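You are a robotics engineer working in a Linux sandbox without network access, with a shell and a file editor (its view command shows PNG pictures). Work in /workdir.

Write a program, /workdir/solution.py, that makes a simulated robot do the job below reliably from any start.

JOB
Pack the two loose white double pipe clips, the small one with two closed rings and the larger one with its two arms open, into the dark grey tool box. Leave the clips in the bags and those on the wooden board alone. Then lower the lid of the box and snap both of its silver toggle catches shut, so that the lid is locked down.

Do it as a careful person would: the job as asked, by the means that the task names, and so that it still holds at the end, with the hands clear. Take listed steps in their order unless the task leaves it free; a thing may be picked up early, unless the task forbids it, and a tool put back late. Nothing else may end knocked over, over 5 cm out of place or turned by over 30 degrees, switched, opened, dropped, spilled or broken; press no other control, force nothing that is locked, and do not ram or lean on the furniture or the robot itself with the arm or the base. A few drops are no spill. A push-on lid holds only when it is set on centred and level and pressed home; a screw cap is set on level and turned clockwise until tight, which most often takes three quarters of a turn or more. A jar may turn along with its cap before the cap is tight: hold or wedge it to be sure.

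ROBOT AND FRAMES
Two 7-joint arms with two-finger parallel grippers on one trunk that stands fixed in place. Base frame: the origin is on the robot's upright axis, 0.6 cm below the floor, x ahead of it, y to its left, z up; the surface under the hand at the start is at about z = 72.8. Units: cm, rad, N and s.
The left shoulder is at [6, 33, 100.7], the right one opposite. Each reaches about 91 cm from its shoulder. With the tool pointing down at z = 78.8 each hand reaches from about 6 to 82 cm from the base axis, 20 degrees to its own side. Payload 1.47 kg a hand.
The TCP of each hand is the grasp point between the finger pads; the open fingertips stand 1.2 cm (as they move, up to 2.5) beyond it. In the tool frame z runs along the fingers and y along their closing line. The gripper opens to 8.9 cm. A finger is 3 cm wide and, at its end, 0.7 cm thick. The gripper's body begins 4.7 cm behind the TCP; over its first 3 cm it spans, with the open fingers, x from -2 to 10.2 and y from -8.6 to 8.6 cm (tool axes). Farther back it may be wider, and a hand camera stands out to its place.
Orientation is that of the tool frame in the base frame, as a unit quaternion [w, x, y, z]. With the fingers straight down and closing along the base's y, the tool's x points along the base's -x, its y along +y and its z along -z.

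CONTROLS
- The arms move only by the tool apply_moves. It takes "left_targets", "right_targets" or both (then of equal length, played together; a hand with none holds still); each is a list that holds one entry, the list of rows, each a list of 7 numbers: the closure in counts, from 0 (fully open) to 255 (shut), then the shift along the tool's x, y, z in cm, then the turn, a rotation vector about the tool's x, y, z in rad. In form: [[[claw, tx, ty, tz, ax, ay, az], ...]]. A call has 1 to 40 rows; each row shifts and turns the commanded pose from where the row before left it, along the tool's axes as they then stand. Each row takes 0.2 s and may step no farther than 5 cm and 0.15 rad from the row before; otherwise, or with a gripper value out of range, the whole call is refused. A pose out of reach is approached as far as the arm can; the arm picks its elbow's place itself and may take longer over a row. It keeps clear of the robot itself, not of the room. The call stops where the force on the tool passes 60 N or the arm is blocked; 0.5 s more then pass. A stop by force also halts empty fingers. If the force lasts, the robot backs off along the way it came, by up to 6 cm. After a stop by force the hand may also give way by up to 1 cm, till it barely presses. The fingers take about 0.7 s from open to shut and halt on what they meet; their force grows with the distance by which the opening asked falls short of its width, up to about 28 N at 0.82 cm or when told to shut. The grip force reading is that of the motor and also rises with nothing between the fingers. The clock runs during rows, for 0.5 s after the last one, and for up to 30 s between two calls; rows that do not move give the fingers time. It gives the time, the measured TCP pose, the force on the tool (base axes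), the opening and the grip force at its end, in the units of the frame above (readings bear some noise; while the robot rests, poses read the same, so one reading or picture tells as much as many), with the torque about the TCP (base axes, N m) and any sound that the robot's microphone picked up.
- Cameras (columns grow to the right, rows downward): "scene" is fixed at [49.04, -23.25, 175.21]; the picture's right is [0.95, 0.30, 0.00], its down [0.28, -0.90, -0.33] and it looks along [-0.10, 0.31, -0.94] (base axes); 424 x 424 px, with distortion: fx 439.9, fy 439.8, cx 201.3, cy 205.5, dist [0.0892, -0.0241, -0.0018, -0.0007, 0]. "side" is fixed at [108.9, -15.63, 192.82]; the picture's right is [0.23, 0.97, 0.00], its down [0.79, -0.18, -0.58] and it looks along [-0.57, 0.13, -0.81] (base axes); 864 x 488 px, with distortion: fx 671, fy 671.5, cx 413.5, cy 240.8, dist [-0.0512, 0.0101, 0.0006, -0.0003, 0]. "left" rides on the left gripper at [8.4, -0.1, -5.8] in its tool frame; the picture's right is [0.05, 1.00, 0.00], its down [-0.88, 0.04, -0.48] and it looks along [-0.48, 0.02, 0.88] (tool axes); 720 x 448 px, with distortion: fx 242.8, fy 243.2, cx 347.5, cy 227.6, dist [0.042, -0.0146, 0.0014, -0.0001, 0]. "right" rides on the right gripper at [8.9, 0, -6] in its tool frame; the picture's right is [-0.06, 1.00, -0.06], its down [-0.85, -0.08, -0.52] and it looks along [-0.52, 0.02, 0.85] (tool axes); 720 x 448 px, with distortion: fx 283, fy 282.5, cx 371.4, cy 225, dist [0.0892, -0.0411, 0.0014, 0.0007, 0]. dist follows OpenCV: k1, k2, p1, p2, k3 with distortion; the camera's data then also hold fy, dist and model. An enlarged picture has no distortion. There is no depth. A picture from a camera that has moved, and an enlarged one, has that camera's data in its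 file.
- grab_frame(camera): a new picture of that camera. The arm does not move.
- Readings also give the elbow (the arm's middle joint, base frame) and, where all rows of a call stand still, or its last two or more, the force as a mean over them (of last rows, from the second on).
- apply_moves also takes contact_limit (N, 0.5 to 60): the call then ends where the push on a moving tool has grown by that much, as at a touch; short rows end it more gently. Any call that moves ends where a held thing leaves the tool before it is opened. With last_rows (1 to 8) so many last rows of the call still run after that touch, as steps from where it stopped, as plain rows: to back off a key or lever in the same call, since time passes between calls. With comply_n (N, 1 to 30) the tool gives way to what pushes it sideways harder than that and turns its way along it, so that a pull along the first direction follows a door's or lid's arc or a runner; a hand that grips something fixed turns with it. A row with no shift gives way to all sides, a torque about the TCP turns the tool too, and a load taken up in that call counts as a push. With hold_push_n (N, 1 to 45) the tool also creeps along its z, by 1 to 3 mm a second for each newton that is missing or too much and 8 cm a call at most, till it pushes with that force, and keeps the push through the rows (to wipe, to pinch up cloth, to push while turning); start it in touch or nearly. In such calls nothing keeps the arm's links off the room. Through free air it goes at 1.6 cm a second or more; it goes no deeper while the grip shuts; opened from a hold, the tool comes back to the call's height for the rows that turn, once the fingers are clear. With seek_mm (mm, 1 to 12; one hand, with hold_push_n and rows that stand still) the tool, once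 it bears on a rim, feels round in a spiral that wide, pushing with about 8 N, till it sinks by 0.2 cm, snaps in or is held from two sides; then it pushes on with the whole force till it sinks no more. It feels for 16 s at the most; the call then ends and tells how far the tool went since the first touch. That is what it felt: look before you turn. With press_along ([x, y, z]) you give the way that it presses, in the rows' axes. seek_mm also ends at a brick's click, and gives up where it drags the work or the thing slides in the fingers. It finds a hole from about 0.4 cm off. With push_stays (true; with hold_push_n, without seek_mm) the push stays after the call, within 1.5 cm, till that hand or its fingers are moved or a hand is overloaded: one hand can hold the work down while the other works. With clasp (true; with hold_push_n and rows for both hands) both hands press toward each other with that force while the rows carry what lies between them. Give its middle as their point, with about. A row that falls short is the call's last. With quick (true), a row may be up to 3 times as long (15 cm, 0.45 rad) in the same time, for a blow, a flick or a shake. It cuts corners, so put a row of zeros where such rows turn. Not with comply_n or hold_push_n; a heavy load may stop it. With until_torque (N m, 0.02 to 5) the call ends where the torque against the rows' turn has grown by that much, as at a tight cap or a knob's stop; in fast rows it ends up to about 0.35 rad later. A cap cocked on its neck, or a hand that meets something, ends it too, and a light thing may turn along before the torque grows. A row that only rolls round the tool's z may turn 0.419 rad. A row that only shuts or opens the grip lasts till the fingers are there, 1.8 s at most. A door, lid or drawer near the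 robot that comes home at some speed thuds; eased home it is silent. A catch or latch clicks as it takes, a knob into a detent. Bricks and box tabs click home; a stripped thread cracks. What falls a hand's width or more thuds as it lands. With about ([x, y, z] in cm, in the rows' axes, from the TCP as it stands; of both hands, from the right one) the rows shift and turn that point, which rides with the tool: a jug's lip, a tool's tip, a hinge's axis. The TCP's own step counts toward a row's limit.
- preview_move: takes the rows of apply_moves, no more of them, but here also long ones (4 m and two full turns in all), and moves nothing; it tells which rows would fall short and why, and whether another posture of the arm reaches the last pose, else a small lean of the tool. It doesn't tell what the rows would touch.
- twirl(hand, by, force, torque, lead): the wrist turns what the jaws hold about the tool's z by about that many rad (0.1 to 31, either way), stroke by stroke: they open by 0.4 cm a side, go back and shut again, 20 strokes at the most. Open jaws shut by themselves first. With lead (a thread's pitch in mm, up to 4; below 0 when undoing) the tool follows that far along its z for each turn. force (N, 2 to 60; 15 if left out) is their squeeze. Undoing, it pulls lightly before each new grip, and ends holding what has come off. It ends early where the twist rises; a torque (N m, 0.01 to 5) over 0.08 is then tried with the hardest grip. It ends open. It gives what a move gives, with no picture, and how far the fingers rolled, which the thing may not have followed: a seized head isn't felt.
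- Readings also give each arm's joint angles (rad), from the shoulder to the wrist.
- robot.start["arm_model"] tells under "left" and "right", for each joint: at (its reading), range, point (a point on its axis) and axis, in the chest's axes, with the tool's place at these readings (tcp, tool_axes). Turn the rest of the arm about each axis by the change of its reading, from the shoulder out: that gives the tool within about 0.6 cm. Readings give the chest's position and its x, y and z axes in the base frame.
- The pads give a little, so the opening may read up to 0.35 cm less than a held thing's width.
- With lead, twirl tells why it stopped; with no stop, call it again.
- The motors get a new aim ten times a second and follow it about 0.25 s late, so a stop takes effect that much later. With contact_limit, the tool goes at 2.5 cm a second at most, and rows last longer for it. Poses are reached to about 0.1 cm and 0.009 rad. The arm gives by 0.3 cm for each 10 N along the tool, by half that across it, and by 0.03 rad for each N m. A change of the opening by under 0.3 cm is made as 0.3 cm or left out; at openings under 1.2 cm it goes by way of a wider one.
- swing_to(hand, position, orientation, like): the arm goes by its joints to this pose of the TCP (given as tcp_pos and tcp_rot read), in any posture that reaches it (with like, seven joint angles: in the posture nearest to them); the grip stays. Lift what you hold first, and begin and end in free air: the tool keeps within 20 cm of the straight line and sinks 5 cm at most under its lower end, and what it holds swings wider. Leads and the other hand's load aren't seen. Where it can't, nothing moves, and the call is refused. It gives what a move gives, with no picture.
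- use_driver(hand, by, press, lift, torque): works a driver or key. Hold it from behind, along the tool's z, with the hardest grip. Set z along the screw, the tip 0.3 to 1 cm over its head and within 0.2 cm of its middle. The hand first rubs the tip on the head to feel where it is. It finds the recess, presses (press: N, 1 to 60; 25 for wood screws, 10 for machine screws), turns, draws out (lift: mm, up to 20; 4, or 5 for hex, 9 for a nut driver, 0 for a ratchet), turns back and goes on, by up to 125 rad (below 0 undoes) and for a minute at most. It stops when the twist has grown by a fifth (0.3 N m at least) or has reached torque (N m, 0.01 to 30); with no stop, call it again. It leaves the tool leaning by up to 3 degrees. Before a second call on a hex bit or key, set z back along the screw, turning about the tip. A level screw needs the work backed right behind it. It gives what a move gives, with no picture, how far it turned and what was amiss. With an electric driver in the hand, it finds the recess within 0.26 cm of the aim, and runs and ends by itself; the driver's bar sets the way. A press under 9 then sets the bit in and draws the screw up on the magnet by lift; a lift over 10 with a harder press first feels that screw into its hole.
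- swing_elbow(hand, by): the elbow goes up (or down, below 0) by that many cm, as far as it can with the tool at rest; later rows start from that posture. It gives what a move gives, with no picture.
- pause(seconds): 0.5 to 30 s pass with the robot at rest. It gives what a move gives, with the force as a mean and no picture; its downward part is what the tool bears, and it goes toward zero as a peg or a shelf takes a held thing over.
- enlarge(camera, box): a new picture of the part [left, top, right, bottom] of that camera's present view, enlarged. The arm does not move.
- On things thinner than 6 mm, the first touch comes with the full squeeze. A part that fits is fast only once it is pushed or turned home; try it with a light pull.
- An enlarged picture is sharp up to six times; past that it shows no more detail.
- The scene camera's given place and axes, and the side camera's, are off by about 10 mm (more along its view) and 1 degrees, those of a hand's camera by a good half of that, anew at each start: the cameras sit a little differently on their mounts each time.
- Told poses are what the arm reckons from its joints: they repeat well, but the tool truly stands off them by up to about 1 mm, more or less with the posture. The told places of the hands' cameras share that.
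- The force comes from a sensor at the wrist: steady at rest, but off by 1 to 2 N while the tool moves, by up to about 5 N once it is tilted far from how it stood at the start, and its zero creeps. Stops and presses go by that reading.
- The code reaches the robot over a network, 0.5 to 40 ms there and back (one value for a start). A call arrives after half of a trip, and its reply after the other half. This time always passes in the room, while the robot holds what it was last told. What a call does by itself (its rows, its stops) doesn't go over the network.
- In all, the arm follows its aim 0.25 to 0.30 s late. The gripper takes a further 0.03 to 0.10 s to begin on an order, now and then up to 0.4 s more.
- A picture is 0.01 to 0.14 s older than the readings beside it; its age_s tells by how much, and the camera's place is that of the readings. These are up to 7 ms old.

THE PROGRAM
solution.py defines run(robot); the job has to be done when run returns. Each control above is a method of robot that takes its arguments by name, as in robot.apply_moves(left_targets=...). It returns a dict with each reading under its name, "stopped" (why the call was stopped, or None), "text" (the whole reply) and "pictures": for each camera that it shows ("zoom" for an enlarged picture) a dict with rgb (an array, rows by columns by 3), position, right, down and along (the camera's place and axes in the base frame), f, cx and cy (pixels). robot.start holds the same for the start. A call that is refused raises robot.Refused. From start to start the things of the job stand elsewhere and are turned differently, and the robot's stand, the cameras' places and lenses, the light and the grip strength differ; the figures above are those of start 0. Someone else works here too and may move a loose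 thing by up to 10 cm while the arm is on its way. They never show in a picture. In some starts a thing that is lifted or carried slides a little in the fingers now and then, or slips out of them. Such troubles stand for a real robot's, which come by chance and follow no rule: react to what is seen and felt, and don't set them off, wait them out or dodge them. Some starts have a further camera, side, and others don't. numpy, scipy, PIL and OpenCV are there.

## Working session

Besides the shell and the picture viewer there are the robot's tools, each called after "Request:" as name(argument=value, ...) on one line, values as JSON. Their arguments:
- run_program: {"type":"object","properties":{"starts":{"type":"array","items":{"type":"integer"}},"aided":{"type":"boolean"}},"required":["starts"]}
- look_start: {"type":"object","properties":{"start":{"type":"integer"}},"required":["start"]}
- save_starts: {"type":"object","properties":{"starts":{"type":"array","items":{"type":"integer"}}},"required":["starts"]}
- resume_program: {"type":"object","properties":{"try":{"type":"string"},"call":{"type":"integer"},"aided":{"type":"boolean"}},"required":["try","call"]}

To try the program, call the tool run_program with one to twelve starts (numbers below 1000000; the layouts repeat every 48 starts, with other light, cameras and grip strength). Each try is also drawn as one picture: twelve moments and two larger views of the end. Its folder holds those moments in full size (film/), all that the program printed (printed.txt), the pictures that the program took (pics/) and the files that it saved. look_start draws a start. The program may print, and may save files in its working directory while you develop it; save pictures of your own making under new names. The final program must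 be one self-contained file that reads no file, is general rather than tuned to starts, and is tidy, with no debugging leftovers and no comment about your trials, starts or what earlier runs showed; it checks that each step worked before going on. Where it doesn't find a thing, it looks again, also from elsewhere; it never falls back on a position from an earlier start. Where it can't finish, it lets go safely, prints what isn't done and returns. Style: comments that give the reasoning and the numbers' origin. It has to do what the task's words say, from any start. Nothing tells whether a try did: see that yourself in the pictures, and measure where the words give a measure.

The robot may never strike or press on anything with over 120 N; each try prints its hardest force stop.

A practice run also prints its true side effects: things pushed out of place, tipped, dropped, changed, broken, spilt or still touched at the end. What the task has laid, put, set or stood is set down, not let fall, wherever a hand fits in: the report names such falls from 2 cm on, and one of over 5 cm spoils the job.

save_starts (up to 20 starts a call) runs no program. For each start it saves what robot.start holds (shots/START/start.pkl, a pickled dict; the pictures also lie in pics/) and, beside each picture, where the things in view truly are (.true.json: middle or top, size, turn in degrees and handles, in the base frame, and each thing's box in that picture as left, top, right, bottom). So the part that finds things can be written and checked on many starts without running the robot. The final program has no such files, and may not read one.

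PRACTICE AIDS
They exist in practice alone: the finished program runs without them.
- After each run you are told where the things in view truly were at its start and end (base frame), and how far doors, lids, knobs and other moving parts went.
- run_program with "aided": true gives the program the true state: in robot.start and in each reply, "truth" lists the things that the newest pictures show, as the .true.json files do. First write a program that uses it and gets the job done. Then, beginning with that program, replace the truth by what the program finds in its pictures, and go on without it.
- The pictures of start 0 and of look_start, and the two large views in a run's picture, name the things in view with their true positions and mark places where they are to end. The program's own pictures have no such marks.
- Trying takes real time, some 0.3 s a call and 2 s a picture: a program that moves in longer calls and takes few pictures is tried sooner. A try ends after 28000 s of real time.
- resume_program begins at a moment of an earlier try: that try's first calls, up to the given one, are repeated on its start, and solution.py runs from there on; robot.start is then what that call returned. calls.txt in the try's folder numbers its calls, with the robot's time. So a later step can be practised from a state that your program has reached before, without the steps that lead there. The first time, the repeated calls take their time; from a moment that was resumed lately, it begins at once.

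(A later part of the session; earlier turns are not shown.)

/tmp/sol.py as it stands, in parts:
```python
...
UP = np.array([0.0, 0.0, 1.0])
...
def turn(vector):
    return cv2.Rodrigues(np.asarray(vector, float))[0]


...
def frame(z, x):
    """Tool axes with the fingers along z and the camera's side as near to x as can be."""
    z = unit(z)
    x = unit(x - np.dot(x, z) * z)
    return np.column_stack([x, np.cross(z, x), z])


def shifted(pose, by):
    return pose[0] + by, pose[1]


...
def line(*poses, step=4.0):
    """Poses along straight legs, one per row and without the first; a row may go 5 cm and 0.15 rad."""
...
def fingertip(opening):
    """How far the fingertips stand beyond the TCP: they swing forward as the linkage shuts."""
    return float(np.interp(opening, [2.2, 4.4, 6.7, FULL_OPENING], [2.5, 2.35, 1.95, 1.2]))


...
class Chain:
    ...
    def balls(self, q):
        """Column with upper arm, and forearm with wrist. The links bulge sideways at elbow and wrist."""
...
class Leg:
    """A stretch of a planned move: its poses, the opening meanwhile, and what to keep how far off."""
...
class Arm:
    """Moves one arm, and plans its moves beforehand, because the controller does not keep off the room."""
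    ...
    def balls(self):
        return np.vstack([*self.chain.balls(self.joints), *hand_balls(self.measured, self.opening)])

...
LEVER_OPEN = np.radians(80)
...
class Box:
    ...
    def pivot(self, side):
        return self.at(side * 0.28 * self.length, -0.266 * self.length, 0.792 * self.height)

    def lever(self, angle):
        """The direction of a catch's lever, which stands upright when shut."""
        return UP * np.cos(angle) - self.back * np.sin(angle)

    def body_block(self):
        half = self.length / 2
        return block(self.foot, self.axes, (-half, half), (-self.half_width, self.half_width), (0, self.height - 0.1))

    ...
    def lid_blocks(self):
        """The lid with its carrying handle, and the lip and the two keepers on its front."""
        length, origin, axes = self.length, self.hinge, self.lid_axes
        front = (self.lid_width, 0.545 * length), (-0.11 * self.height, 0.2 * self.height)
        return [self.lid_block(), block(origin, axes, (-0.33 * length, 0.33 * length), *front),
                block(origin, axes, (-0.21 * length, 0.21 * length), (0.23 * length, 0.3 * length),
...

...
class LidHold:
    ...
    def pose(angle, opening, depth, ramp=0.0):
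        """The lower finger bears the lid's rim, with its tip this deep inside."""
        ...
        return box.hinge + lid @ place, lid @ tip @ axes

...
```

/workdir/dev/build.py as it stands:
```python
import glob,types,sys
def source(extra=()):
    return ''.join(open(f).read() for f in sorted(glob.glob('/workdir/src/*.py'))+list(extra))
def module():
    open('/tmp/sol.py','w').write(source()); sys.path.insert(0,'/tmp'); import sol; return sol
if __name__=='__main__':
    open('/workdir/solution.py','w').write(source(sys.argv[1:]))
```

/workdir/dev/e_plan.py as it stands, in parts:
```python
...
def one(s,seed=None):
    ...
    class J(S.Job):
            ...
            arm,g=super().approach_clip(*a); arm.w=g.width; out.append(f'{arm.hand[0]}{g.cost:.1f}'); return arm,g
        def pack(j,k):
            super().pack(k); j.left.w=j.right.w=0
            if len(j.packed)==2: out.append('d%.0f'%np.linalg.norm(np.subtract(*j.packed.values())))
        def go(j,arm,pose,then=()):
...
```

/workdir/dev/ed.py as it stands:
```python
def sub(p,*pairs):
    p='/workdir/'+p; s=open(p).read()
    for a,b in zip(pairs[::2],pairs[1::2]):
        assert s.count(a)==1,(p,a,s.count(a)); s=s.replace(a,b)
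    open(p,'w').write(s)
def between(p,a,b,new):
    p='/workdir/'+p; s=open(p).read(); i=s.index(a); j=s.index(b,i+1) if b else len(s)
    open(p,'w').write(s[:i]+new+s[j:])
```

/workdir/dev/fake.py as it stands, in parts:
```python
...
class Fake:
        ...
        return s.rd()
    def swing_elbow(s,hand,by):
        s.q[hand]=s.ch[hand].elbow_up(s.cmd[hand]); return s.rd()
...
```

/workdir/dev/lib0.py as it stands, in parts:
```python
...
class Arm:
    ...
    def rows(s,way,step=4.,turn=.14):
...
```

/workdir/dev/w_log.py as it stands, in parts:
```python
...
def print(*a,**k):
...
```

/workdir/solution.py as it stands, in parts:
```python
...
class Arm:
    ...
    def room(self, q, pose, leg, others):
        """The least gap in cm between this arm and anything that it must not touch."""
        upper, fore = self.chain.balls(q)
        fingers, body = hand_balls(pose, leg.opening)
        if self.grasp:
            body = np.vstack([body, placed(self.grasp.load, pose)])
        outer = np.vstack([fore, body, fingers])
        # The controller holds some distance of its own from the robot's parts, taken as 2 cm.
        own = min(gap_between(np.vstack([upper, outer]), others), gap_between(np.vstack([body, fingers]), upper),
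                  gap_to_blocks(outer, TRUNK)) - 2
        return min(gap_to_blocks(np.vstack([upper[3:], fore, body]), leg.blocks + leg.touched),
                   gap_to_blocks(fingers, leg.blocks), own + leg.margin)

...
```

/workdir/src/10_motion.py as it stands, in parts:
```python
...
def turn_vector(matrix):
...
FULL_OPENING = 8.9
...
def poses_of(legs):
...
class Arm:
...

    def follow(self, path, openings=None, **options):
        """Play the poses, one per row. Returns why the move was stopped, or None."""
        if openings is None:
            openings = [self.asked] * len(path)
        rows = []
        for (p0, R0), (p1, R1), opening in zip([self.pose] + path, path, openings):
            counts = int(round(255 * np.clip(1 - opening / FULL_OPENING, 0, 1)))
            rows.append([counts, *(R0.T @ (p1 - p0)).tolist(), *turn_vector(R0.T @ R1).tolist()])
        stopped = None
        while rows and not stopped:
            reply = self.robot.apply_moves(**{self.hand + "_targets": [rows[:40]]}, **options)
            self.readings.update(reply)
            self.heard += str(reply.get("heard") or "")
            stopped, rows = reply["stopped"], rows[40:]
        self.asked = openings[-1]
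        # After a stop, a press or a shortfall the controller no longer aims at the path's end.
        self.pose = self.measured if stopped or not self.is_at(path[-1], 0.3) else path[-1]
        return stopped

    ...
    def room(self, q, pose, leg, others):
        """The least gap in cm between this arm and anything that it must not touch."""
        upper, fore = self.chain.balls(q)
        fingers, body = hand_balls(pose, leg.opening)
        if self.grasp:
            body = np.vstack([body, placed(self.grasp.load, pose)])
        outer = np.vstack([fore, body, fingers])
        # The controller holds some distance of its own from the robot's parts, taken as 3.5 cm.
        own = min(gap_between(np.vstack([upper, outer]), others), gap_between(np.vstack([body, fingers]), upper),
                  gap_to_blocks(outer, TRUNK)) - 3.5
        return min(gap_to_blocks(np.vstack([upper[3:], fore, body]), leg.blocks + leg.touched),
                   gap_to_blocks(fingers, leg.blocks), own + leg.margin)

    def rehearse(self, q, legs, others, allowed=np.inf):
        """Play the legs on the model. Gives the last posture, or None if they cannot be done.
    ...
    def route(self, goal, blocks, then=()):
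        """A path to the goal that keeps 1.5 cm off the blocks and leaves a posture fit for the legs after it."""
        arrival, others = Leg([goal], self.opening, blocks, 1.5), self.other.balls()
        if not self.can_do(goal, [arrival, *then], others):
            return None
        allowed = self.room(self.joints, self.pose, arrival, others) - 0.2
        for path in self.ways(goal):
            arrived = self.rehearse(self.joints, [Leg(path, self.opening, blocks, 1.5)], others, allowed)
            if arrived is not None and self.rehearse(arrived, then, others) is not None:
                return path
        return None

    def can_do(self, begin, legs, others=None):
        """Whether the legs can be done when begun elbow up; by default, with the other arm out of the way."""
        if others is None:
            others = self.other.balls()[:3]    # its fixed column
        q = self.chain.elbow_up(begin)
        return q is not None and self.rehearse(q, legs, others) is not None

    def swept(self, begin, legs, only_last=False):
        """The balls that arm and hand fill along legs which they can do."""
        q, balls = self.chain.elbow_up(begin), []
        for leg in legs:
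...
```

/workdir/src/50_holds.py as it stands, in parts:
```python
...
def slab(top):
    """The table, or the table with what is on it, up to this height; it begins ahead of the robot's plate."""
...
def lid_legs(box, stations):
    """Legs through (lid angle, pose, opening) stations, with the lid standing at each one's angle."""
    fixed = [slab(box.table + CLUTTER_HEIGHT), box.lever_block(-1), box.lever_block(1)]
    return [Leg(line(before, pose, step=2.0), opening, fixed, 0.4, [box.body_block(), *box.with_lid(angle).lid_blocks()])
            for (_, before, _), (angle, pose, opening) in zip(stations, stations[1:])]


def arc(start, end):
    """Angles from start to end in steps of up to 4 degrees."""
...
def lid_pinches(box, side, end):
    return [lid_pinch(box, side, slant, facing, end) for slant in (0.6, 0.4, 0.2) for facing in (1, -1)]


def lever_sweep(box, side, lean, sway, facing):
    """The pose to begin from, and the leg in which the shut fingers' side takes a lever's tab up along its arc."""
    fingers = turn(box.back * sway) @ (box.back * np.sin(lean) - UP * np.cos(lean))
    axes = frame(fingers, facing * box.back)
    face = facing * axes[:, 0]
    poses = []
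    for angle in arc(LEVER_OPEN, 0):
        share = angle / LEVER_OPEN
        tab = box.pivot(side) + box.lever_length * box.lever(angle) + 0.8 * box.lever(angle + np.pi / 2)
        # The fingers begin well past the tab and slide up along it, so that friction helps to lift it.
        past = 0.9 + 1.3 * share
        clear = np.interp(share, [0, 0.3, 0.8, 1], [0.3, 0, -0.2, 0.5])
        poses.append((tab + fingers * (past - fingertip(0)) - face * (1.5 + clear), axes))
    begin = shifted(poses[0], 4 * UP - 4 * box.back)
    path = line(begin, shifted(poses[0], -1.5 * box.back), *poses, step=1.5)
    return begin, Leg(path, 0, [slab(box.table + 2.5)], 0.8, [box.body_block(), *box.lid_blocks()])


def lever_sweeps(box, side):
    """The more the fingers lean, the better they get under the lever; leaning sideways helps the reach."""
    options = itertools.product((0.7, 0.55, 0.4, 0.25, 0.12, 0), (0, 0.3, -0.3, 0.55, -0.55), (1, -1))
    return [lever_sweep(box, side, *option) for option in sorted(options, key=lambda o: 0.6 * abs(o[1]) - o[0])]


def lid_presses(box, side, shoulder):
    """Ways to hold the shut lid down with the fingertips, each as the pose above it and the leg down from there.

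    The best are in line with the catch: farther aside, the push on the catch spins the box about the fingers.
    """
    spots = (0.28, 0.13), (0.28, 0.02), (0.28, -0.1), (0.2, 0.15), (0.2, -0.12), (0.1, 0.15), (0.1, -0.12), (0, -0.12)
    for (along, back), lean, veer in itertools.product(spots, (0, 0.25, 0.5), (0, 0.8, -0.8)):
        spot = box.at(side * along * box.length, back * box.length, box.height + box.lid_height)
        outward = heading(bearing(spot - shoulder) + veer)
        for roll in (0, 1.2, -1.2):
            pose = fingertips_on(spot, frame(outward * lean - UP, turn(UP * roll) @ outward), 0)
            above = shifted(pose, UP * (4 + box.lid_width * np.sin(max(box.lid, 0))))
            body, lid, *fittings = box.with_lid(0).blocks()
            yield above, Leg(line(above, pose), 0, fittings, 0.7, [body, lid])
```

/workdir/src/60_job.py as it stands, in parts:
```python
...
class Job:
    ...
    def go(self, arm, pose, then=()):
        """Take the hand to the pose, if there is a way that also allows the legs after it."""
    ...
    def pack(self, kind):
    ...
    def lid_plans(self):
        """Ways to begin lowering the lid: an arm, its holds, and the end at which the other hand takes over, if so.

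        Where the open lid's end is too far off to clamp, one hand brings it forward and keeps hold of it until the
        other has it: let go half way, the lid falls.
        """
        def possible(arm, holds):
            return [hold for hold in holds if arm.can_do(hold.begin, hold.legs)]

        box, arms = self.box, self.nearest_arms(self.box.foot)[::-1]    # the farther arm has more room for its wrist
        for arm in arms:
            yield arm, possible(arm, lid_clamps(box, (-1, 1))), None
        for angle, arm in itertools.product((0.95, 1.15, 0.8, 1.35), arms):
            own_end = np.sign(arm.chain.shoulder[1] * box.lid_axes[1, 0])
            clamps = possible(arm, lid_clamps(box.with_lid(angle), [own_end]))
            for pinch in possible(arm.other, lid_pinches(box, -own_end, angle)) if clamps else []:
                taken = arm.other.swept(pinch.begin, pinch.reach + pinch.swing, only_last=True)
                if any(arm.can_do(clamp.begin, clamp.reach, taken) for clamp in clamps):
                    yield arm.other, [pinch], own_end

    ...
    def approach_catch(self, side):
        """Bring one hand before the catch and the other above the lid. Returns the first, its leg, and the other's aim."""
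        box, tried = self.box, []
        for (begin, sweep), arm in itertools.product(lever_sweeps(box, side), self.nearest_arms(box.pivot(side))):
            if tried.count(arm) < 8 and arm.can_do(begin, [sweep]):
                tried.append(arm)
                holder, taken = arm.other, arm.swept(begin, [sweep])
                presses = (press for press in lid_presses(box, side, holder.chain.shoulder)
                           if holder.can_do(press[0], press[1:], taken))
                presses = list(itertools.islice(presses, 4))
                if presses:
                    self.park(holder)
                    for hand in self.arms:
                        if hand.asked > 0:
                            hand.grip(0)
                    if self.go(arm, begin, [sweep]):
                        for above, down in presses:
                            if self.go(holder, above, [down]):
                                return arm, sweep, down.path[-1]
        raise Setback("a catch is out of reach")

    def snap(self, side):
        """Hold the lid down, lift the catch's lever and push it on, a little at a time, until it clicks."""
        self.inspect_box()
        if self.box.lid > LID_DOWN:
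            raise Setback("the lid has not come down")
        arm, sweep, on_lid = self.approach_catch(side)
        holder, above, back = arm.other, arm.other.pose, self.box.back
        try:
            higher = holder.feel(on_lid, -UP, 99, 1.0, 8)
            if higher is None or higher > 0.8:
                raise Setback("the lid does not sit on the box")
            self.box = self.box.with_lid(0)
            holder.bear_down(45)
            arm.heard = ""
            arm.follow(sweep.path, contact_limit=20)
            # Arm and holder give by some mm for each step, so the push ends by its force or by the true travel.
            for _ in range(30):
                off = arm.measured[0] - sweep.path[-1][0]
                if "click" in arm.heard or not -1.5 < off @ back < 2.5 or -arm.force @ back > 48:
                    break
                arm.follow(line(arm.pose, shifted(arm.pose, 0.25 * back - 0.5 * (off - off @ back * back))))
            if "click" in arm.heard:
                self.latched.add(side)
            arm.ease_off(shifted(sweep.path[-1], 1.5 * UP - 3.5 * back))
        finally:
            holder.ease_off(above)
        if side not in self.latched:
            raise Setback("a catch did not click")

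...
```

```bash
cd /workdir && cat > /tmp/w.py <<'E'

def run(robot):
    np.set_printoptions(precision=2,suppress=True,linewidth=200)
    rd=dict(robot.start); L,R=[Arm(robot,h,rd) for h in ('left','right')]; L.other,R.other=R,L
    a,b=R.balls(),L.balls(); d=np.linalg.norm(a[:,None,:3]-b[None,:,:3],axis=2)-a[:,3:]-b[:,3]
    i,k=np.unravel_index(d.argmin(),d.shape); print('gap',d.min(),i,k,a[i],b[k],R.joints,L.joints)
    Rm=R.pose[1]
    for v in ([0,3,0],[0,0,-3],[0,-3,0]):
        r=robot.preview_move(right_targets=[[[255,*(np.array(v)@Rm).tolist(),0,0,0]]*2])
        print({k:v for k,v in r.items() if k!='pictures'})
E
python3 dev/build.py /tmp/w.py
```

```text
(no output)
```

Request:
resume_program(try="014_start3", call=103)

```text
start 3: the program ran to its end; ended at 210 s after 3 calls; force stops 0; side effects: none; picture: runs/015_start3/film.png
truly, at the start (base frame, cm): small double pipe clip middle [52.4, -25.4, 79.1], turned 15.0 degrees; tool box top [46.7, 5.4, 78.8], turned -86.0 degrees; large double pipe clip middle [50.7, -32.8, 79.2], turned 75.0 degrees; tool box lid middle [65.4, 6.7, 101.2], turned to 105.0 degrees (shut 0.0, open 105.0); left tool box catch middle [31.4, 16.7, 87.7], turned to 80.0 degrees (shut 0.0, open 80.0); right tool box catch middle [33.2, -8.1, 87.7], turned to 80.0 degrees (shut 0.0, open 80.0); tool box middle [46.7, 5.4, 84.3], turned -86.0 degrees
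truly, at the end (base frame, cm): small double pipe clip middle [45.9, -8.8, 79.5], turned 64.0 degrees; tool box top [47.0, 5.4, 78.8], turned -84.0 degrees; large double pipe clip middle [46.9, 2.2, 79.6], turned -114.0 degrees; tool box lid middle [46.5, 5.3, 94.3], turned to -0.0 degrees (shut 0.0, open 105.0); left tool box catch middle [31.3, 16.3, 87.7], turned to 80.0 degrees (shut 0.0, open 80.0); right tool box catch middle [35.8, -8.2, 90.4], turned to 0.0 degrees (shut 0.0, open 80.0); tool box middle [47.0, 5.4, 84.3], turned -84.0 degrees; large clip jaw middle [48.1, 2.3, 79.6], turned to -5.0 degrees (shut -5.0, open 20.0); large clip jaw middle [47.6, 1.1, 79.6], turned to -5.0 degrees (shut -5.0, open 20.0); large loose clip left lid middle [50.6, 4.5, 79.6], turned to 97.0 degrees (shut 0.0, open 150.0); large loose clip right lid middle [48.0, -1.7, 79.6], turned to 70.0 degrees (shut 0.0, open 150.0); small loose clip right lid middle [45.3, -6.3, 79.5], turned to -0.0 degrees (shut 0.0, open 150.0); small loose clip left lid middle [43.6, -9.8, 79.5], turned to -0.0 degrees (shut 0.0, open 150.0)
truly, parts that move: tool box lid turns from 0 (shut) to 105 (open) degrees: 105 at the start, -0 to 105 on the way, -0 at the end; left tool box catch turns from 0 (shut) to 80 (open) degrees: 80 at the start, 80 to 80 on the way, 80 at the end; right tool box catch turns from 0 (shut) to 80 (open) degrees: 80 at the start, 0 to 80 on the way, 0 at the end; large loose clip right lid turns from 0 (shut) to 150 (open) degrees: 70 at the start, 70 to 70 on the way, 70 at the end; small loose clip left lid turns from 0 (shut) to 150 (open) degrees: -0 at the start, -0 to -0 on the way, -0 at the end; large clip jaw turns from -5 (shut) to 20 (open) degrees: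 -5 at the start, -5 to -5 on the way, -5 at the end; large clip jaw turns from -5 (shut) to 20 (open) degrees: -5 at the start, -5 to -5 on the way, -5 at the end; small loose clip right lid turns from 0 (shut) to 150 (open) degrees: -0 at the start, -0 to -0 on the way, -0 at the end
gap 3.907276117783855 16 4 [  6.89  14.3  114.24   4.8 ] [ -1.24  28.77 118.78   8.5 ] [ 0.36  0.28  1.22  2.07 -1.08  1.19  2.02] [-0.62 -0.61 -0.22  1.99  0.79  1.81 -0.1 ]
{'stopped': None, 'text': 'right hand would fall short: row 1, 2 (row 1: the arm would meet the other arm; short by 3.0 cm and 0.0 rad; no clear posture reaches the last pose from here; it does with the tool turned by [0.122, 0.192, 0.122] rad about the base axes)', 'right hand would fall short': 'row 1, 2 (row 1: the arm would meet the other arm; short by 3.0 cm and 0.0 rad; no clear posture reaches the last pose from here; it does with the tool turned by [0.122, 0.192, 0.122] rad about the base axes)'}
{'stopped': None, 'text': 'right hand would fall short: row 1, 2 (row 1: the arm would meet the other arm; short by 3.0 cm and 0.0 rad; no clear posture reaches the last pose from here; it does with the tool turned by [0.192, 0.017, 0.175] rad about the base axes)', 'right hand would fall short': 'row 1, 2 (row 1: the arm would meet the other arm; short by 3.0 cm and 0.0 rad; no clear posture reaches the last pose from here; it does with the tool turned by [0.192, 0.017, 0.175] rad about the base axes)'}
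{'stopped': None, 'text': 'every row is in reach', 'every row is in reach': ''}
```

```bash
cd /workdir && python3 - <<'E'
import sys; sys.path.insert(0,'dev')
from ed import *
sub('src/10_motion.py','taken as 3.5 cm','2 cm at the least','TRUNK)) - 3.5\n','TRUNK)) - 2\n',
'''        rows = []
        for (p0, R0), (p1, R1), opening in zip([self.pose] + path, path, openings):
            counts = int(round(255 * np.clip(1 - opening / FULL_OPENING, 0, 1)))
            rows.append([counts, *(R0.T @ (p1 - p0)).tolist(), *turn_vector(R0.T @ R1).tolist()])
        stopped = None
''','''        rows, stopped = self.rows(path, openings), None
''','''    def follow(self''','''    def rows(self, path, openings):
        return [[int(round(255 * np.clip(1 - opening / FULL_OPENING, 0, 1))),
                 *(R0.T @ (p1 - p0)).tolist(), *turn_vector(R0.T @ R1).tolist()]
                for (p0, R0), (p1, R1), opening in zip([self.pose] + path, path, openings)]

    def follow(self''',
'''            if arrived is not None and self.rehearse(arrived, then, others) is not None:
                return path
        return None
''','''            if arrived is not None and self.rehearse(arrived, then, others) is not None:
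                if self.accepts(path, poses_of(then)):
                    return path
                refusals += 1
                if refusals == 3:    # then it is the goal that the controller objects to
                    break
        return None

    def accepts(self, *paths):
        """Whether the controller would follow the paths in full; they are thinned to the 40 rows that it takes."""
        poses = [pose for path in paths for pose in path[::-(len(path) // 20 + 1)][::-1]]
        reply = self.robot.preview_move(**{self.hand + "_targets": [self.rows(poses, [self.asked] * len(poses))]})
        return "fall short" not in reply["text"]
''','''        allowed = self.room(self.joints, self.pose, arrival, others) - 0.2
''','''        allowed, refusals = self.room(self.joints, self.pose, arrival, others) - 0.2, 0
''')
sub('src/50_holds.py','opening, fixed, 0.4, [','opening, fixed, 0.25, [','for slant in (0.6, 0.4, 0.2) for','for slant in (0.6, 0.7, 0.8, 0.5, 0.4, 0.2, 0) for')
sub('src/60_job.py','(0.95, 1.15, 0.8, 1.35)','(0.95, 1.15, 1.35, 0.8, 1.5)',
'if self.go(holder, above, [down]):','if self.go(holder, above, [down]) and arm.accepts(sweep.path):')
sub('dev/fake.py','    def swing_elbow','''    def preview_move(s,**kw):
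        assert 1<=len(list(kw.values())[0][0])<=40
        return dict(text='ok')
    def swing_elbow''')
sub('dev/e_plan.py','''        def pack(j,k):
''','''        def pack(j,k):
            if '-k' in sys.argv: return
''')
E
time python3 dev/e_plan.py -k -q 2>&1 | cut -c1-200;  python3 dev/e_plan.py -k -q -s1 2>&1 | cut -c1-200; python3 dev/e_plan.py -k -q -s2 2>&1 | cut -c1-200
```

```text
19 [46. 27.] 6 r-clamp(-1.0,0.0,-1.0) r(0.5,0.0)h0.28,0.1,0.0 !!a catch is out of reach T72 cpu2
23 [46. 11.] -9 r-clamp(-1.0,0.0,-1.0) l(0.6,0.0)h0.28,0.1,0.0 !!a catch is out of reach T84 cpu2
23 [47. 17.] -0 r-clamp(-1.0,0.0,-1.0) l(0.5,0.0)h0.28,0.1,0.0 !!a catch is out of reach T76 cpu4
27 [53. 36.] 24 !!the lid is out of reach r(0.6,-0.0)h0.28,0.1,0.0 r(0.5,-0.3)h0.28,-0.1,0.2 T74 cpu3
real	1m10.994s
user	2m16.721s
sys	0m1.460s
```

```bash
cd /workdir && python3 - <<'E'
import sys; sys.path.insert(0,'dev')
from ed import *
between('src/50_holds.py','def lever_sweep(','def lid_presses(','''def lever_sweep(box, side, lean, sway, facing):
    """The pose to begin from, and the leg in which the shut fingers take a lever's bent tab up along its arc.

    The fingers lean from upright toward the box, and sway sideways. From 0.8 rad of sway on they reach under
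    the lever from its side; with less, their edge slides up along the tab.
    """
    fingers = turn(box.back * sway) @ (box.back * np.sin(lean) - UP * np.cos(lean))
    axes, sideways, poses = frame(fingers, facing * box.back), abs(sway) > 0.8, []
    for angle in arc(LEVER_OPEN + 0.35 * sideways, 0):
        outward, share = box.lever(angle + np.pi / 2), angle / LEVER_OPEN
        tab = box.pivot(side) + box.lever_length * box.lever(angle) + 0.8 * outward
        if sideways:
            tip = tab - 0.6 * box.lever(angle) + outward * (np.abs(outward @ axes) @ (1.5, 0.7, 0))
        else:
            # Past the tab by 2.2 cm at first and 0.9 cm at last; clear of it at first and short of the detent at last.
            clear = np.interp(share, [0, 0.3, 0.8, 1], [0.3, 0, -0.2, 0.5])
            tip = tab + fingers * (0.9 + 1.3 * share) - facing * axes[:, 0] * (1.5 + clear)
        poses.append((tip - fingers * fingertip(0), axes))
    outside = shifted(poses[0], -(4 if sideways else 1.5) * box.back)
    begin = shifted(outside, 4 * UP - (0.5 if sideways else 2.5) * box.back)
    path = line(begin, outside, *poses, step=1.5)
    return begin, Leg(path, 0, [slab(box.table + 3.5)], 0.8, [box.body_block(), *box.lid_blocks()])


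def lever_sweeps(box, side):
    """Best are fingers that get well under the lever; upright ones lift it by friction alone."""
    groups = (((0.7, 0.55, 0.4), (0, 0.3, 0.55)), ((0.4, 0.25, 0.55), (0.95, 1.2)), ((0.25, 0.12, 0), (0, 0.3, 0.55)))
    for group in groups:
        for lean, sway in sorted(itertools.product(*group), key=lambda pair: 0.6 * pair[1] - pair[0]):
            for signed, facing in itertools.product(sorted({sway, -sway}), (1, -1)):
                yield lever_sweep(box, side, lean, signed, facing)


''')
sub('src/60_job.py','1.5 * UP - 3.5 * back','-3.5 * back','tried.count(arm) < 8','tried.count(arm) < 16')
E
python3 dev/e_plan.py -k 3 4 7 19 23 27 29 34 2>&1 | cut -c1-200;  python3 dev/e_plan.py -k -s1 19 23 2>&1 | cut -c1-200; python3 dev/e_plan.py -k -s2 23 2>&1 | cut -c1-200
```

```text
3 [47.  5.] 4 r-clamp(-1.0,0.0,-1.0) l(0.5,0.0)h0.28,0.1,0.0 r(0.6,-0.2)h0.28,0.1,0.0 T106 cpu4
4 [49. 13.] -5 r-clamp(-1.0,0.0,-1.0) l(0.6,0.0)h0.28,0.1,0.0 r(0.4,-0.3)h0.28,0.1,0.2 T104 cpu6
7 [50. -6.] 156 l-clamp(-1.0,0.0,-1.0) r(0.5,0.7)h0.28,0.1,0.0 r(0.5,0.0)h0.28,0.1,0.0 T99 cpu1
19 [49. 28.] 10 r-clamp(-1.0,0.0,-1.0) r(0.6,0.0)h0.28,0.1,0.0 r(0.4,-0.7)h0.28,0.1,0.0 T96 cpu1
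23 [50. 13.] -0 r-clamp(-1.0,0.0,-1.0) l(0.6,0.0)h0.28,0.1,0.0 l(0.5,-0.7)h0.28,0.1,0.5 T118 cpu10
27 [53. 37.] 14 l-pinch(1.0,0.6,1.0,0.95) r-clamp(-1.0,0.0,-1.0) r(0.6,-0.0)h0.28,0.1,0.0 r(0.4,-0.5)h0.28,0.1,0.2 T126 cpu3
29 [53. 21.] 7 r-pinch(-1.0,0.6,1.0,0.95) l-clamp(1.0,0.0,1.0) l(0.6,0.0)h0.28,0.1,0.2 r(0.6,-0.4)h0.28,0.1,0.5 T122 cpu6
34 [50.  2.] 176 l-clamp(-1.0,0.0,-1.0) l(0.0,0.0)h0.20,0.1,0.5 r(0.4,0.7)h0.28,0.1,0.0 T95 cpu2
19 [46. 27.] 6 r-clamp(-1.0,0.0,-1.0) r(0.5,0.0)h0.28,0.1,0.0 !!a catch is out of reach T72 cpu2
23 [46. 11.] -9 r-clamp(-1.0,0.0,-1.0) l(0.6,0.0)h0.28,0.1,0.0 l(0.4,-0.9)h0.28,0.1,0.5 T120 cpu5
23 [47. 17.] -0 r-clamp(-1.0,0.0,-1.0) l(0.5,0.0)h0.28,0.1,0.0 l(0.4,-0.9)h0.28,0.1,0.5 T114 cpu4
```

```bash
cd /workdir && python3 dev/build.py dev/w_log.py && wc -l solution.py src/*.py && cat src/10_motion.py
```

```text
  1610 solution.py
   425 src/10_motion.py
   125 src/20_camera.py
   218 src/30_box.py
   106 src/40_clips.py
   204 src/50_holds.py
   478 src/60_job.py
  3166 total
import itertools

import cv2
import numpy as np
from scipy.optimize import least_squares

UP = np.array([0.0, 0.0, 1.0])


class Setback(Exception):
    """A step did not work out; the caller may look again and retry."""


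# --------------------------------------------------------------------------- geometry
# A pose is (position, rotation matrix with the tool's axes as columns).
# A block is (middle, axes as columns, half sizes). A ball is a row [x, y, z, radius].

def unit(v):
    return np.asarray(v, float) / np.linalg.norm(v)


def heading(angle):
    return np.array([np.cos(angle), np.sin(angle), 0.0])


def bearing(v):
    return np.arctan2(v[1], v[0])


def turn(vector):
    return cv2.Rodrigues(np.asarray(vector, float))[0]


def turn_vector(matrix):
    return cv2.Rodrigues(np.ascontiguousarray(matrix))[0].ravel()


def frame(z, x):
    """Tool axes with the fingers along z and the camera's side as near to x as can be."""
    z = unit(z)
    x = unit(x - np.dot(x, z) * z)
    return np.column_stack([x, np.cross(z, x), z])


def shifted(pose, by):
    return pose[0] + by, pose[1]


def backed(pose, distance):
    return shifted(pose, -distance * pose[1][:, 2])


def line(*poses, step=4.0):
    """Poses along straight legs, one per row and without the first; a row may go 5 cm and 0.15 rad."""
    path = []
    for (p0, R0), (p1, R1) in zip(poses, poses[1:]):
        vector = turn_vector(R0.T @ R1)
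        rows = int(max(np.linalg.norm(p1 - p0) / step, np.linalg.norm(vector) / 0.14)) + 1
        path += [(p0 + (p1 - p0) * t, R0 @ turn(vector * t)) for t in np.arange(1, rows + 1) / rows]
    return path


def block(origin, axes, *spans):
    """The block that covers a (from, to) span along each of the axes, counted from the origin."""
    spans = np.array(spans, float)
    return origin + axes @ spans.mean(axis=1), axes, np.abs(spans[:, 1] - spans[:, 0]) / 2


def placed(balls, pose):
    """Balls given in the tool's frame, in the base frame."""
    return np.column_stack([balls[:, :3] @ pose[1].T + pose[0], balls[:, 3]])


def gap_to_blocks(balls, blocks):
    if not blocks:
        return np.inf
    middles, axes, halves = (np.array(part) for part in zip(*blocks))
    out = np.abs((balls[None, :, :3] - middles[:, None]) @ axes) - halves[:, None]
    distance = np.linalg.norm(np.maximum(out, 0), axis=2) + np.minimum(out.max(axis=2), 0)
    return (distance - balls[:, 3]).min()


def gap_between(balls, others):
    distance = np.linalg.norm(balls[:, None, :3] - others[None, :, :3], axis=2)
    return (distance - balls[:, 3:] - others[:, 3]).min()


# --------------------------------------------------------------------------- the robot's shape
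FULL_OPENING = 8.9
WRIST_TO_TCP = 24.7     # along the tool's z, from the arm model
WRIST_REACH = 73.0      # from the shoulder, likewise
# The plate that carries both arms, and the mast between them, measured in the side camera's picture.
TRUNK = [block(np.zeros(3), np.eye(3), (-14, 17), (-46, 46), (60, 75)),
         block(np.zeros(3), np.eye(3), (-14, -7), (-3, 3), (60, 220))]


def fingertip(opening):
    """How far the fingertips stand beyond the TCP: they swing forward as the linkage shuts."""
    return float(np.interp(opening, [2.2, 4.4, 6.7, FULL_OPENING], [2.5, 2.35, 1.95, 1.2]))


def hand_balls(pose, opening):
    """The fingers and the rest of the hand as two sets of balls, measured from pictures of its profile."""
    tip, pad = fingertip(opening), opening / 2
    knuckle = np.interp(opening, [0, FULL_OPENING], [4.6, 7.9])
    knuckle_z = -np.interp(opening, [0, 4.4, FULL_OPENING], [3.9, 4.8, 6.7])
    fingers, body = [], [(0, 0, -16.5, 4.2), (9.4, 0, -7.2, 2.3), (5.8, 0, -10, 1.0)]
    for side in (-1, 1):
        fingers += [(x, side * (pad + 0.35), tip - 0.4, 0.4) for x in (-1.15, 0, 1.15)]
        fingers += [(x, side * (pad + 0.6), tip - back, 0.6) for x in (-0.95, 0.95) for back in (1.9, 3.2)]
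        body += [(x, side * (pad + 1.0), tip - 4.7, 0.9) for x in (-0.7, 0.7)]
        body += [(0, side * knuckle, knuckle_z, 0.9),
                 (0, side * (pad + 1 + knuckle) / 2, (tip - 4.7 + knuckle_z) / 2, 1.0)]
        body += [(x, side * y, -5.8, 1.4) for x in (-1.3, 1.3) for y in (1.3, 3.9)]
        body += [(x, side * 2.8, -8.5, 2.4) for x in (-0.7, 0.7)]
        body += [(0, side * 1.5, -12, 3.6), (0, side * 4.2, -16.5, 1.2)]
        body += [(-4.3, side * 0.6, z, 1.5) for z in (-9.3, -10.9)]
    return placed(np.array(fingers), pose), placed(np.array(body), pose)


class Chain:
    """Kinematics of one arm, from robot.start["arm_model"]."""

    def __init__(self, start, hand):
        model = start["arm_model"][hand]
        axes, origin = np.array(start["chest axes"], float), np.array(start["chest position"], float)
        self.zero = np.array(model["at"])
        self.points = np.array(model["point"]) @ axes + origin
        self.axes = np.array([unit(axis) for axis in np.array(model["axis"]) @ axes])
        self.tool = np.array(model["tcp"]) @ axes + origin, turn(turn_vector((np.array(model["tool_axes"]) @ axes).T))
        self.shoulder = self.points[0]
        # Plans stay 0.1 rad inside each range. The elbow also keeps off full stretch (0.4 rad by the
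        # model), and neither it nor the wrist folds so far that the arm would meet itself.
        low, high = np.array(model["range"]).T
        self.low = np.maximum(low + 0.1, [-9, -1.7, -9, 0.6, -9, -9, -9])
        self.high = np.minimum(high - 0.1, [9, 1.7, 9, 2.85, 9, 2.5, 9])

    def forward(self, q):
        """The tool's pose, and a point and the axis of each joint."""
        R, t = np.eye(3), np.zeros(3)
        points, axes = np.empty((7, 3)), np.empty((7, 3))
        for i, change in enumerate(q - self.zero):
            points[i], axes[i] = R @ self.points[i] + t, R @ self.axes[i]
            R = R @ turn(self.axes[i] * change)
            t = points[i] - R @ self.points[i]
        return (R @ self.tool[0] + t, R @ self.tool[1]), points, axes

    def track(self, q, pose, free=1.0, rounds=12):
        """The joints after the least motion from q to the pose, as the controller does it; None if out of reach."""
        for _ in range(rounds):
            (p, R), points, axes = self.forward(q)
            error = np.r_[(pose[0] - p) / 30, turn_vector(pose[1] @ R.T)]    # 30 cm weigh as much as 1 rad
            if np.linalg.norm(error) < 2e-3:
                return q
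            J = np.vstack([np.cross(axes, p - points).T / 30, axes.T]) * free
            change = J.T @ np.linalg.solve(J @ J.T + 5e-4 * np.eye(6), error)
            q = q + change * min(1.0, 0.3 / np.abs(change).max())
        return None

    def folded(self, angle):
        """A posture with the hand high up and drawn in, pointing down, at this bearing from the shoulder."""
        return np.array([angle * np.sign(self.axes[0, 2]), -0.7, 0, 1.55, 0, 2.0, 0])

    def elbow_up(self, pose):
        """The posture for a pose with the elbow straight above the arm (joint 3 at zero), or None."""
        p, R = pose
        wrist = p - WRIST_TO_TCP * R[:, 2] - self.shoulder
        if np.linalg.norm(wrist) > WRIST_REACH:
            return None
        q = self.folded(bearing(wrist)) + [0, 0.7, 0, 0.2, 0, -0.8, 0]
        p0, R0 = self.forward(q)[0]
        # Tilt and roll are blended in apart, so that the last joint takes the short way from its middle.
        tilt = np.cross(R0[:, 2], R[:, 2])
        tilt *= np.arccos(np.clip(R0[:, 2] @ R[:, 2], -1, 1)) / max(np.linalg.norm(tilt), 1e-9)
        roll = turn_vector((turn(tilt) @ R0).T @ R)
        for t in (0.25, 0.5, 0.75, 1.0):
            q = self.track(q, (p0 + (p - p0) * t, turn(tilt * t) @ R0 @ turn(roll * t)),
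                           free=np.array([1, 1, 0, 1, 1, 1, 1]), rounds=20)
            if q is None:
                return None
        q[6] = (q[6] + np.pi) % (2 * np.pi) - np.pi
        return q if self.slack(q) > 0 else None

    def slack(self, q):
        return min((q - self.low).min(), (self.high - q).min())

    def balls(self, q):
        """Column with upper arm, and forearm with wrist. The links bulge sideways at elbow and wrist."""
        (p, R), points, axes = self.forward(q)
        shoulder, elbow, wrist = points[1], points[3], points[5]
        along = axes[4] * np.sign(axes[4] @ (wrist - elbow))
        upper = [[*(shoulder - UP * drop), 7.0] for drop in (10, 20)]
        upper += [[*(shoulder + (elbow - shoulder) * t), 8.5] for t in (0, 0.33, 0.67, 1)]
        fore = [[*(wrist - along * back), 5.5] for back in (18, 24, 30)]
        fore += [[*(wrist - along * back + axes[5] * side), 4.8] for back in (0, 6, 12) for side in (-4, 4)]
        fore += [[*(p - R[:, 2] * back), 4.8] for back in (21, 25.5)]
        return np.array(upper), np.array(fore)


class Leg:
    """A stretch of a planned move: its poses, the opening meanwhile, and what to keep how far off."""

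    def __init__(self, path, opening, blocks, margin, touched=()):
        self.path, self.opening, self.margin = path, opening, margin
        self.blocks = list(blocks)
        self.touched = list(touched)    # blocks that the fingers, but nothing else, may touch


def poses_of(legs):
    return [pose for leg in legs for pose in leg.path]


class Arm:
    """Moves one arm, and plans its moves beforehand, because the controller does not keep off the room."""

    def __init__(self, robot, hand, readings):
        self.robot, self.hand = robot, hand
        self.readings = readings    # shared by both arms, as each call reports on both
        self.chain = Chain(robot.start, hand)
        self.pose = self.measured    # the commanded pose, from which the rows count
        self.asked = FULL_OPENING
        self.grasp = None    # how it holds a clip, if it does
        self.other = None
        self.heard = ""

    @property
    def measured(self):
        w, *v = self.readings[self.hand + "_tcp_rot"]
        sine = max(np.linalg.norm(v), 1e-9)
        return (np.array(self.readings[self.hand + "_tcp_pos"], float),
                turn(np.array(v) / sine * 2 * np.arctan2(sine, w)))

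    @property
    def joints(self):
        return np.array(self.readings[self.hand + "_joint angles"], float)

    @property
    def opening(self):
        return self.readings[self.hand + "_opening"]

    @property
    def force(self):
        return np.array(self.readings[self.hand + "_force"], float)

    def balls(self):
        return np.vstack([*self.chain.balls(self.joints), *hand_balls(self.measured, self.opening)])

    # ---- moving

    def rows(self, path, openings):
        return [[int(round(255 * np.clip(1 - opening / FULL_OPENING, 0, 1))),
                 *(R0.T @ (p1 - p0)).tolist(), *turn_vector(R0.T @ R1).tolist()]
                for (p0, R0), (p1, R1), opening in zip([self.pose] + path, path, openings)]

    def follow(self, path, openings=None, **options):
        """Play the poses, one per row. Returns why the move was stopped, or None."""
        if openings is None:
            openings = [self.asked] * len(path)
        rows, stopped = self.rows(path, openings), None
        while rows and not stopped:
            reply = self.robot.apply_moves(**{self.hand + "_targets": [rows[:40]]}, **options)
            self.readings.update(reply)
            self.heard += str(reply.get("heard") or "")
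            stopped, rows = reply["stopped"], rows[40:]
        self.asked = openings[-1]
        # After a stop, a press or a shortfall the controller no longer aims at the path's end.
        self.pose = self.measured if stopped or not self.is_at(path[-1], 0.3) else path[-1]
        return stopped

    def is_at(self, pose, within):
        """Whether the hand is within so many cm of the pose; a turn counts by its effect 12 cm away."""
        p, R = self.measured
        return max(np.linalg.norm(p - pose[0]), 12 * np.linalg.norm(turn_vector(R.T @ pose[1]))) < within

    def move(self, path, openings=None, **options):
        """Follow a path that has to be free, and check that the hand got to its end."""
        stopped = self.follow(path, openings, **options)
        if stopped or not self.is_at(path[-1], 0.9):
            raise Setback(f"the {self.hand} hand did not get to its aim ({stopped or 'it fell short'})")

    def grip(self, opening):
        self.follow([self.pose], [opening])
        return self.opening

    def feel(self, pose, way, careful, slow, limit=4.0):
        """Go along the way through the pose until a touch. Returns how far short of it that came, or None.

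        The last cm (careful) are watched for a touch, and those around the pose (slow) are crept, as a stop
        acts 0.25 s late. The limit in N lies above the 2 N by which the reading is off while moving.
        """
        first, second, last = (shifted(pose, way * distance) for distance in (-careful, -slow, min(slow, 1.5)))
        if (first[0] - self.pose[0]) @ way > 0.5 and self.follow(line(self.pose, first, step=2.5)):
            return None
        if not self.follow(line(self.pose, second, step=0.5) + line(second, last, step=0.12), contact_limit=limit):
            return None
        return (pose[0] - self.measured[0]) @ way

    def bear_down(self, force):
        """Press down, and keep that up until this hand is moved again.

        Giving way, the arm also pushes outward, so the press leans a little toward its shoulder.
        """
        p, R = self.pose
        way = unit(-UP - 0.1 * heading(bearing(p - self.chain.shoulder)))
        self.follow([self.pose] * 5, hold_push_n=force, push_stays=True, press_along=(way @ R).tolist())

    def ease_off(self, pose):
        """Go to a free pose after a push. The first try falls short by as much as the arm had given way."""
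        for _ in range(2):
            if not self.is_at(pose, 0.3):
                self.follow(line(self.pose, pose, step=2.0))

    def raise_elbow(self, blocks):
        """Least-motion tracking lets the elbow wander sideways; bring it back up where there is room."""
        best = self.chain.elbow_up(self.pose)
        if best is None:
            return
        sag = self.chain.forward(best)[1][3, 2] - self.chain.forward(self.joints)[1][3, 2]
        postures = [self.joints + (best - self.joints) * t for t in (0.33, 0.67, 1)]
        if sag > 1.5 and all(gap_to_blocks(np.vstack(self.chain.balls(q)), blocks) > 1 for q in postures):
            try:
                self.readings.update(self.robot.swing_elbow(hand=self.hand, by=float(min(sag, 20))))
            except self.robot.Refused:
                pass    # the plans start from the measured posture either way

    # ---- planning

    def room(self, q, pose, leg, others):
        """The least gap in cm between this arm and anything that it must not touch."""
        upper, fore = self.chain.balls(q)
        fingers, body = hand_balls(pose, leg.opening)
        if self.grasp:
            body = np.vstack([body, placed(self.grasp.load, pose)])
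        outer = np.vstack([fore, body, fingers])
        # The controller holds some distance of its own from the robot's parts, 2 cm at the least.
        own = min(gap_between(np.vstack([upper, outer]), others), gap_between(np.vstack([body, fingers]), upper),
                  gap_to_blocks(outer, TRUNK)) - 2
        return min(gap_to_blocks(np.vstack([upper[3:], fore, body]), leg.blocks + leg.touched),
                   gap_to_blocks(fingers, leg.blocks), own + leg.margin)

    def rehearse(self, q, legs, others, allowed=np.inf):
        """Play the legs on the model. Gives the last posture, or None if they cannot be done.

        A move that begins in a tight place may keep the gap that it has there (allowed) until it is out.
        """
        for leg in legs:
            for pose in leg.path:
                before, q = q, self.chain.track(q, pose)
                # A joint that leaps within one row means a singular posture.
                if q is None or np.abs(q - before).max() > 0.5:
                    return None
                room, slack = self.room(q, pose, leg, others), self.chain.slack(q)
                if room < min(leg.margin, allowed) or slack < min(0, self.chain.slack(before)):
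                    return None
                allowed = max(allowed, room - 0.2)
        return q

    def ways(self, goal):
        """Paths from here to the goal: direct ones, ones over the top, and ones by way of a drawn-in arm."""
        def swing(q0, q1):
            count = int(np.abs(q1 - q0).max() / 0.02) + 2
            return [self.chain.forward(q0 + (q1 - q0) * t)[0] for t in np.linspace(0, 1, count)]

        def thinned(poses):
            kept = [poses[0]]
            for pose, after in zip(poses[1:], poses[2:]):
                if len(line(kept[-1], after)) > 1:
                    kept.append(pose)
            return line(self.pose, *kept[1:], goal)

        top = max(self.pose[0][2], goal[0][2])
        ends = []
        for height in (None, top, top + 8, top + 16, top + 26):
            first, last = (pose if height is None else shifted(pose, UP * (height - pose[0][2]))
                           for pose in (self.pose, goal))
            q0, q1 = self.chain.track(self.joints, first, rounds=30), self.chain.elbow_up(last)
            if q0 is not None and q1 is not None:
                ends.append((line(self.pose, first), q0, q1, line(last, goal)))
                turning = swing(q0, q1)
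                straight = [(p, R) for p, (_, R) in zip(np.linspace(first[0], last[0], len(turning)), turning)]
                for middle in (straight, turning):
                    yield thinned([self.pose] + ends[-1][0] + middle + ends[-1][3])
        for (rise, q0, _, _), (_, _, q1, sink) in itertools.product(ends[::2], repeat=2):
            outward = np.sign(self.chain.shoulder[1])
            for angle in (0.0, 0.6 * outward, -0.6 * outward):
                via = self.chain.folded(angle)
                yield thinned([self.pose] + rise + swing(q0, via) + swing(via, q1) + sink)

    def route(self, goal, blocks, then=()):
        """A path to the goal that keeps 1.5 cm off the blocks and leaves a posture fit for the legs after it."""
        arrival, others = Leg([goal], self.opening, blocks, 1.5), self.other.balls()
        if not self.can_do(goal, [arrival, *then], others):
            return None
        allowed, refusals = self.room(self.joints, self.pose, arrival, others) - 0.2, 0
        for path in self.ways(goal):
            arrived = self.rehearse(self.joints, [Leg(path, self.opening, blocks, 1.5)], others, allowed)
            if arrived is not None and self.rehearse(arrived, then, others) is not None:
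                if self.accepts(path, poses_of(then)):
                    return path
                refusals += 1
                if refusals == 3:    # then it is the goal that the controller objects to
                    break
        return None

    def accepts(self, *paths):
        """Whether the controller would follow the paths in full; they are thinned to the 40 rows that it takes."""
        poses = [pose for path in paths for pose in path[::-(len(path) // 20 + 1)][::-1]]
        reply = self.robot.preview_move(**{self.hand + "_targets": [self.rows(poses, [self.asked] * len(poses))]})
        return "fall short" not in reply["text"]

    def can_do(self, begin, legs, others=None):
        """Whether the legs can be done when begun elbow up; by default, with the other arm out of the way."""
        if others is None:
            others = self.other.balls()[:3]    # its fixed column
        q = self.chain.elbow_up(begin)
        return q is not None and self.rehearse(q, legs, others) is not None

    def swept(self, begin, legs, only_last=False):
        """The balls that arm and hand fill along legs which they can do."""
        q, balls = self.chain.elbow_up(begin), []
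        for leg in legs:
            for pose in leg.path:
                q = self.chain.track(q, pose)
                balls.append(np.vstack([*self.chain.balls(q), *hand_balls(pose, leg.opening)]))
        return balls[-1] if only_last else np.vstack(balls[::6] + balls[-1:])
```

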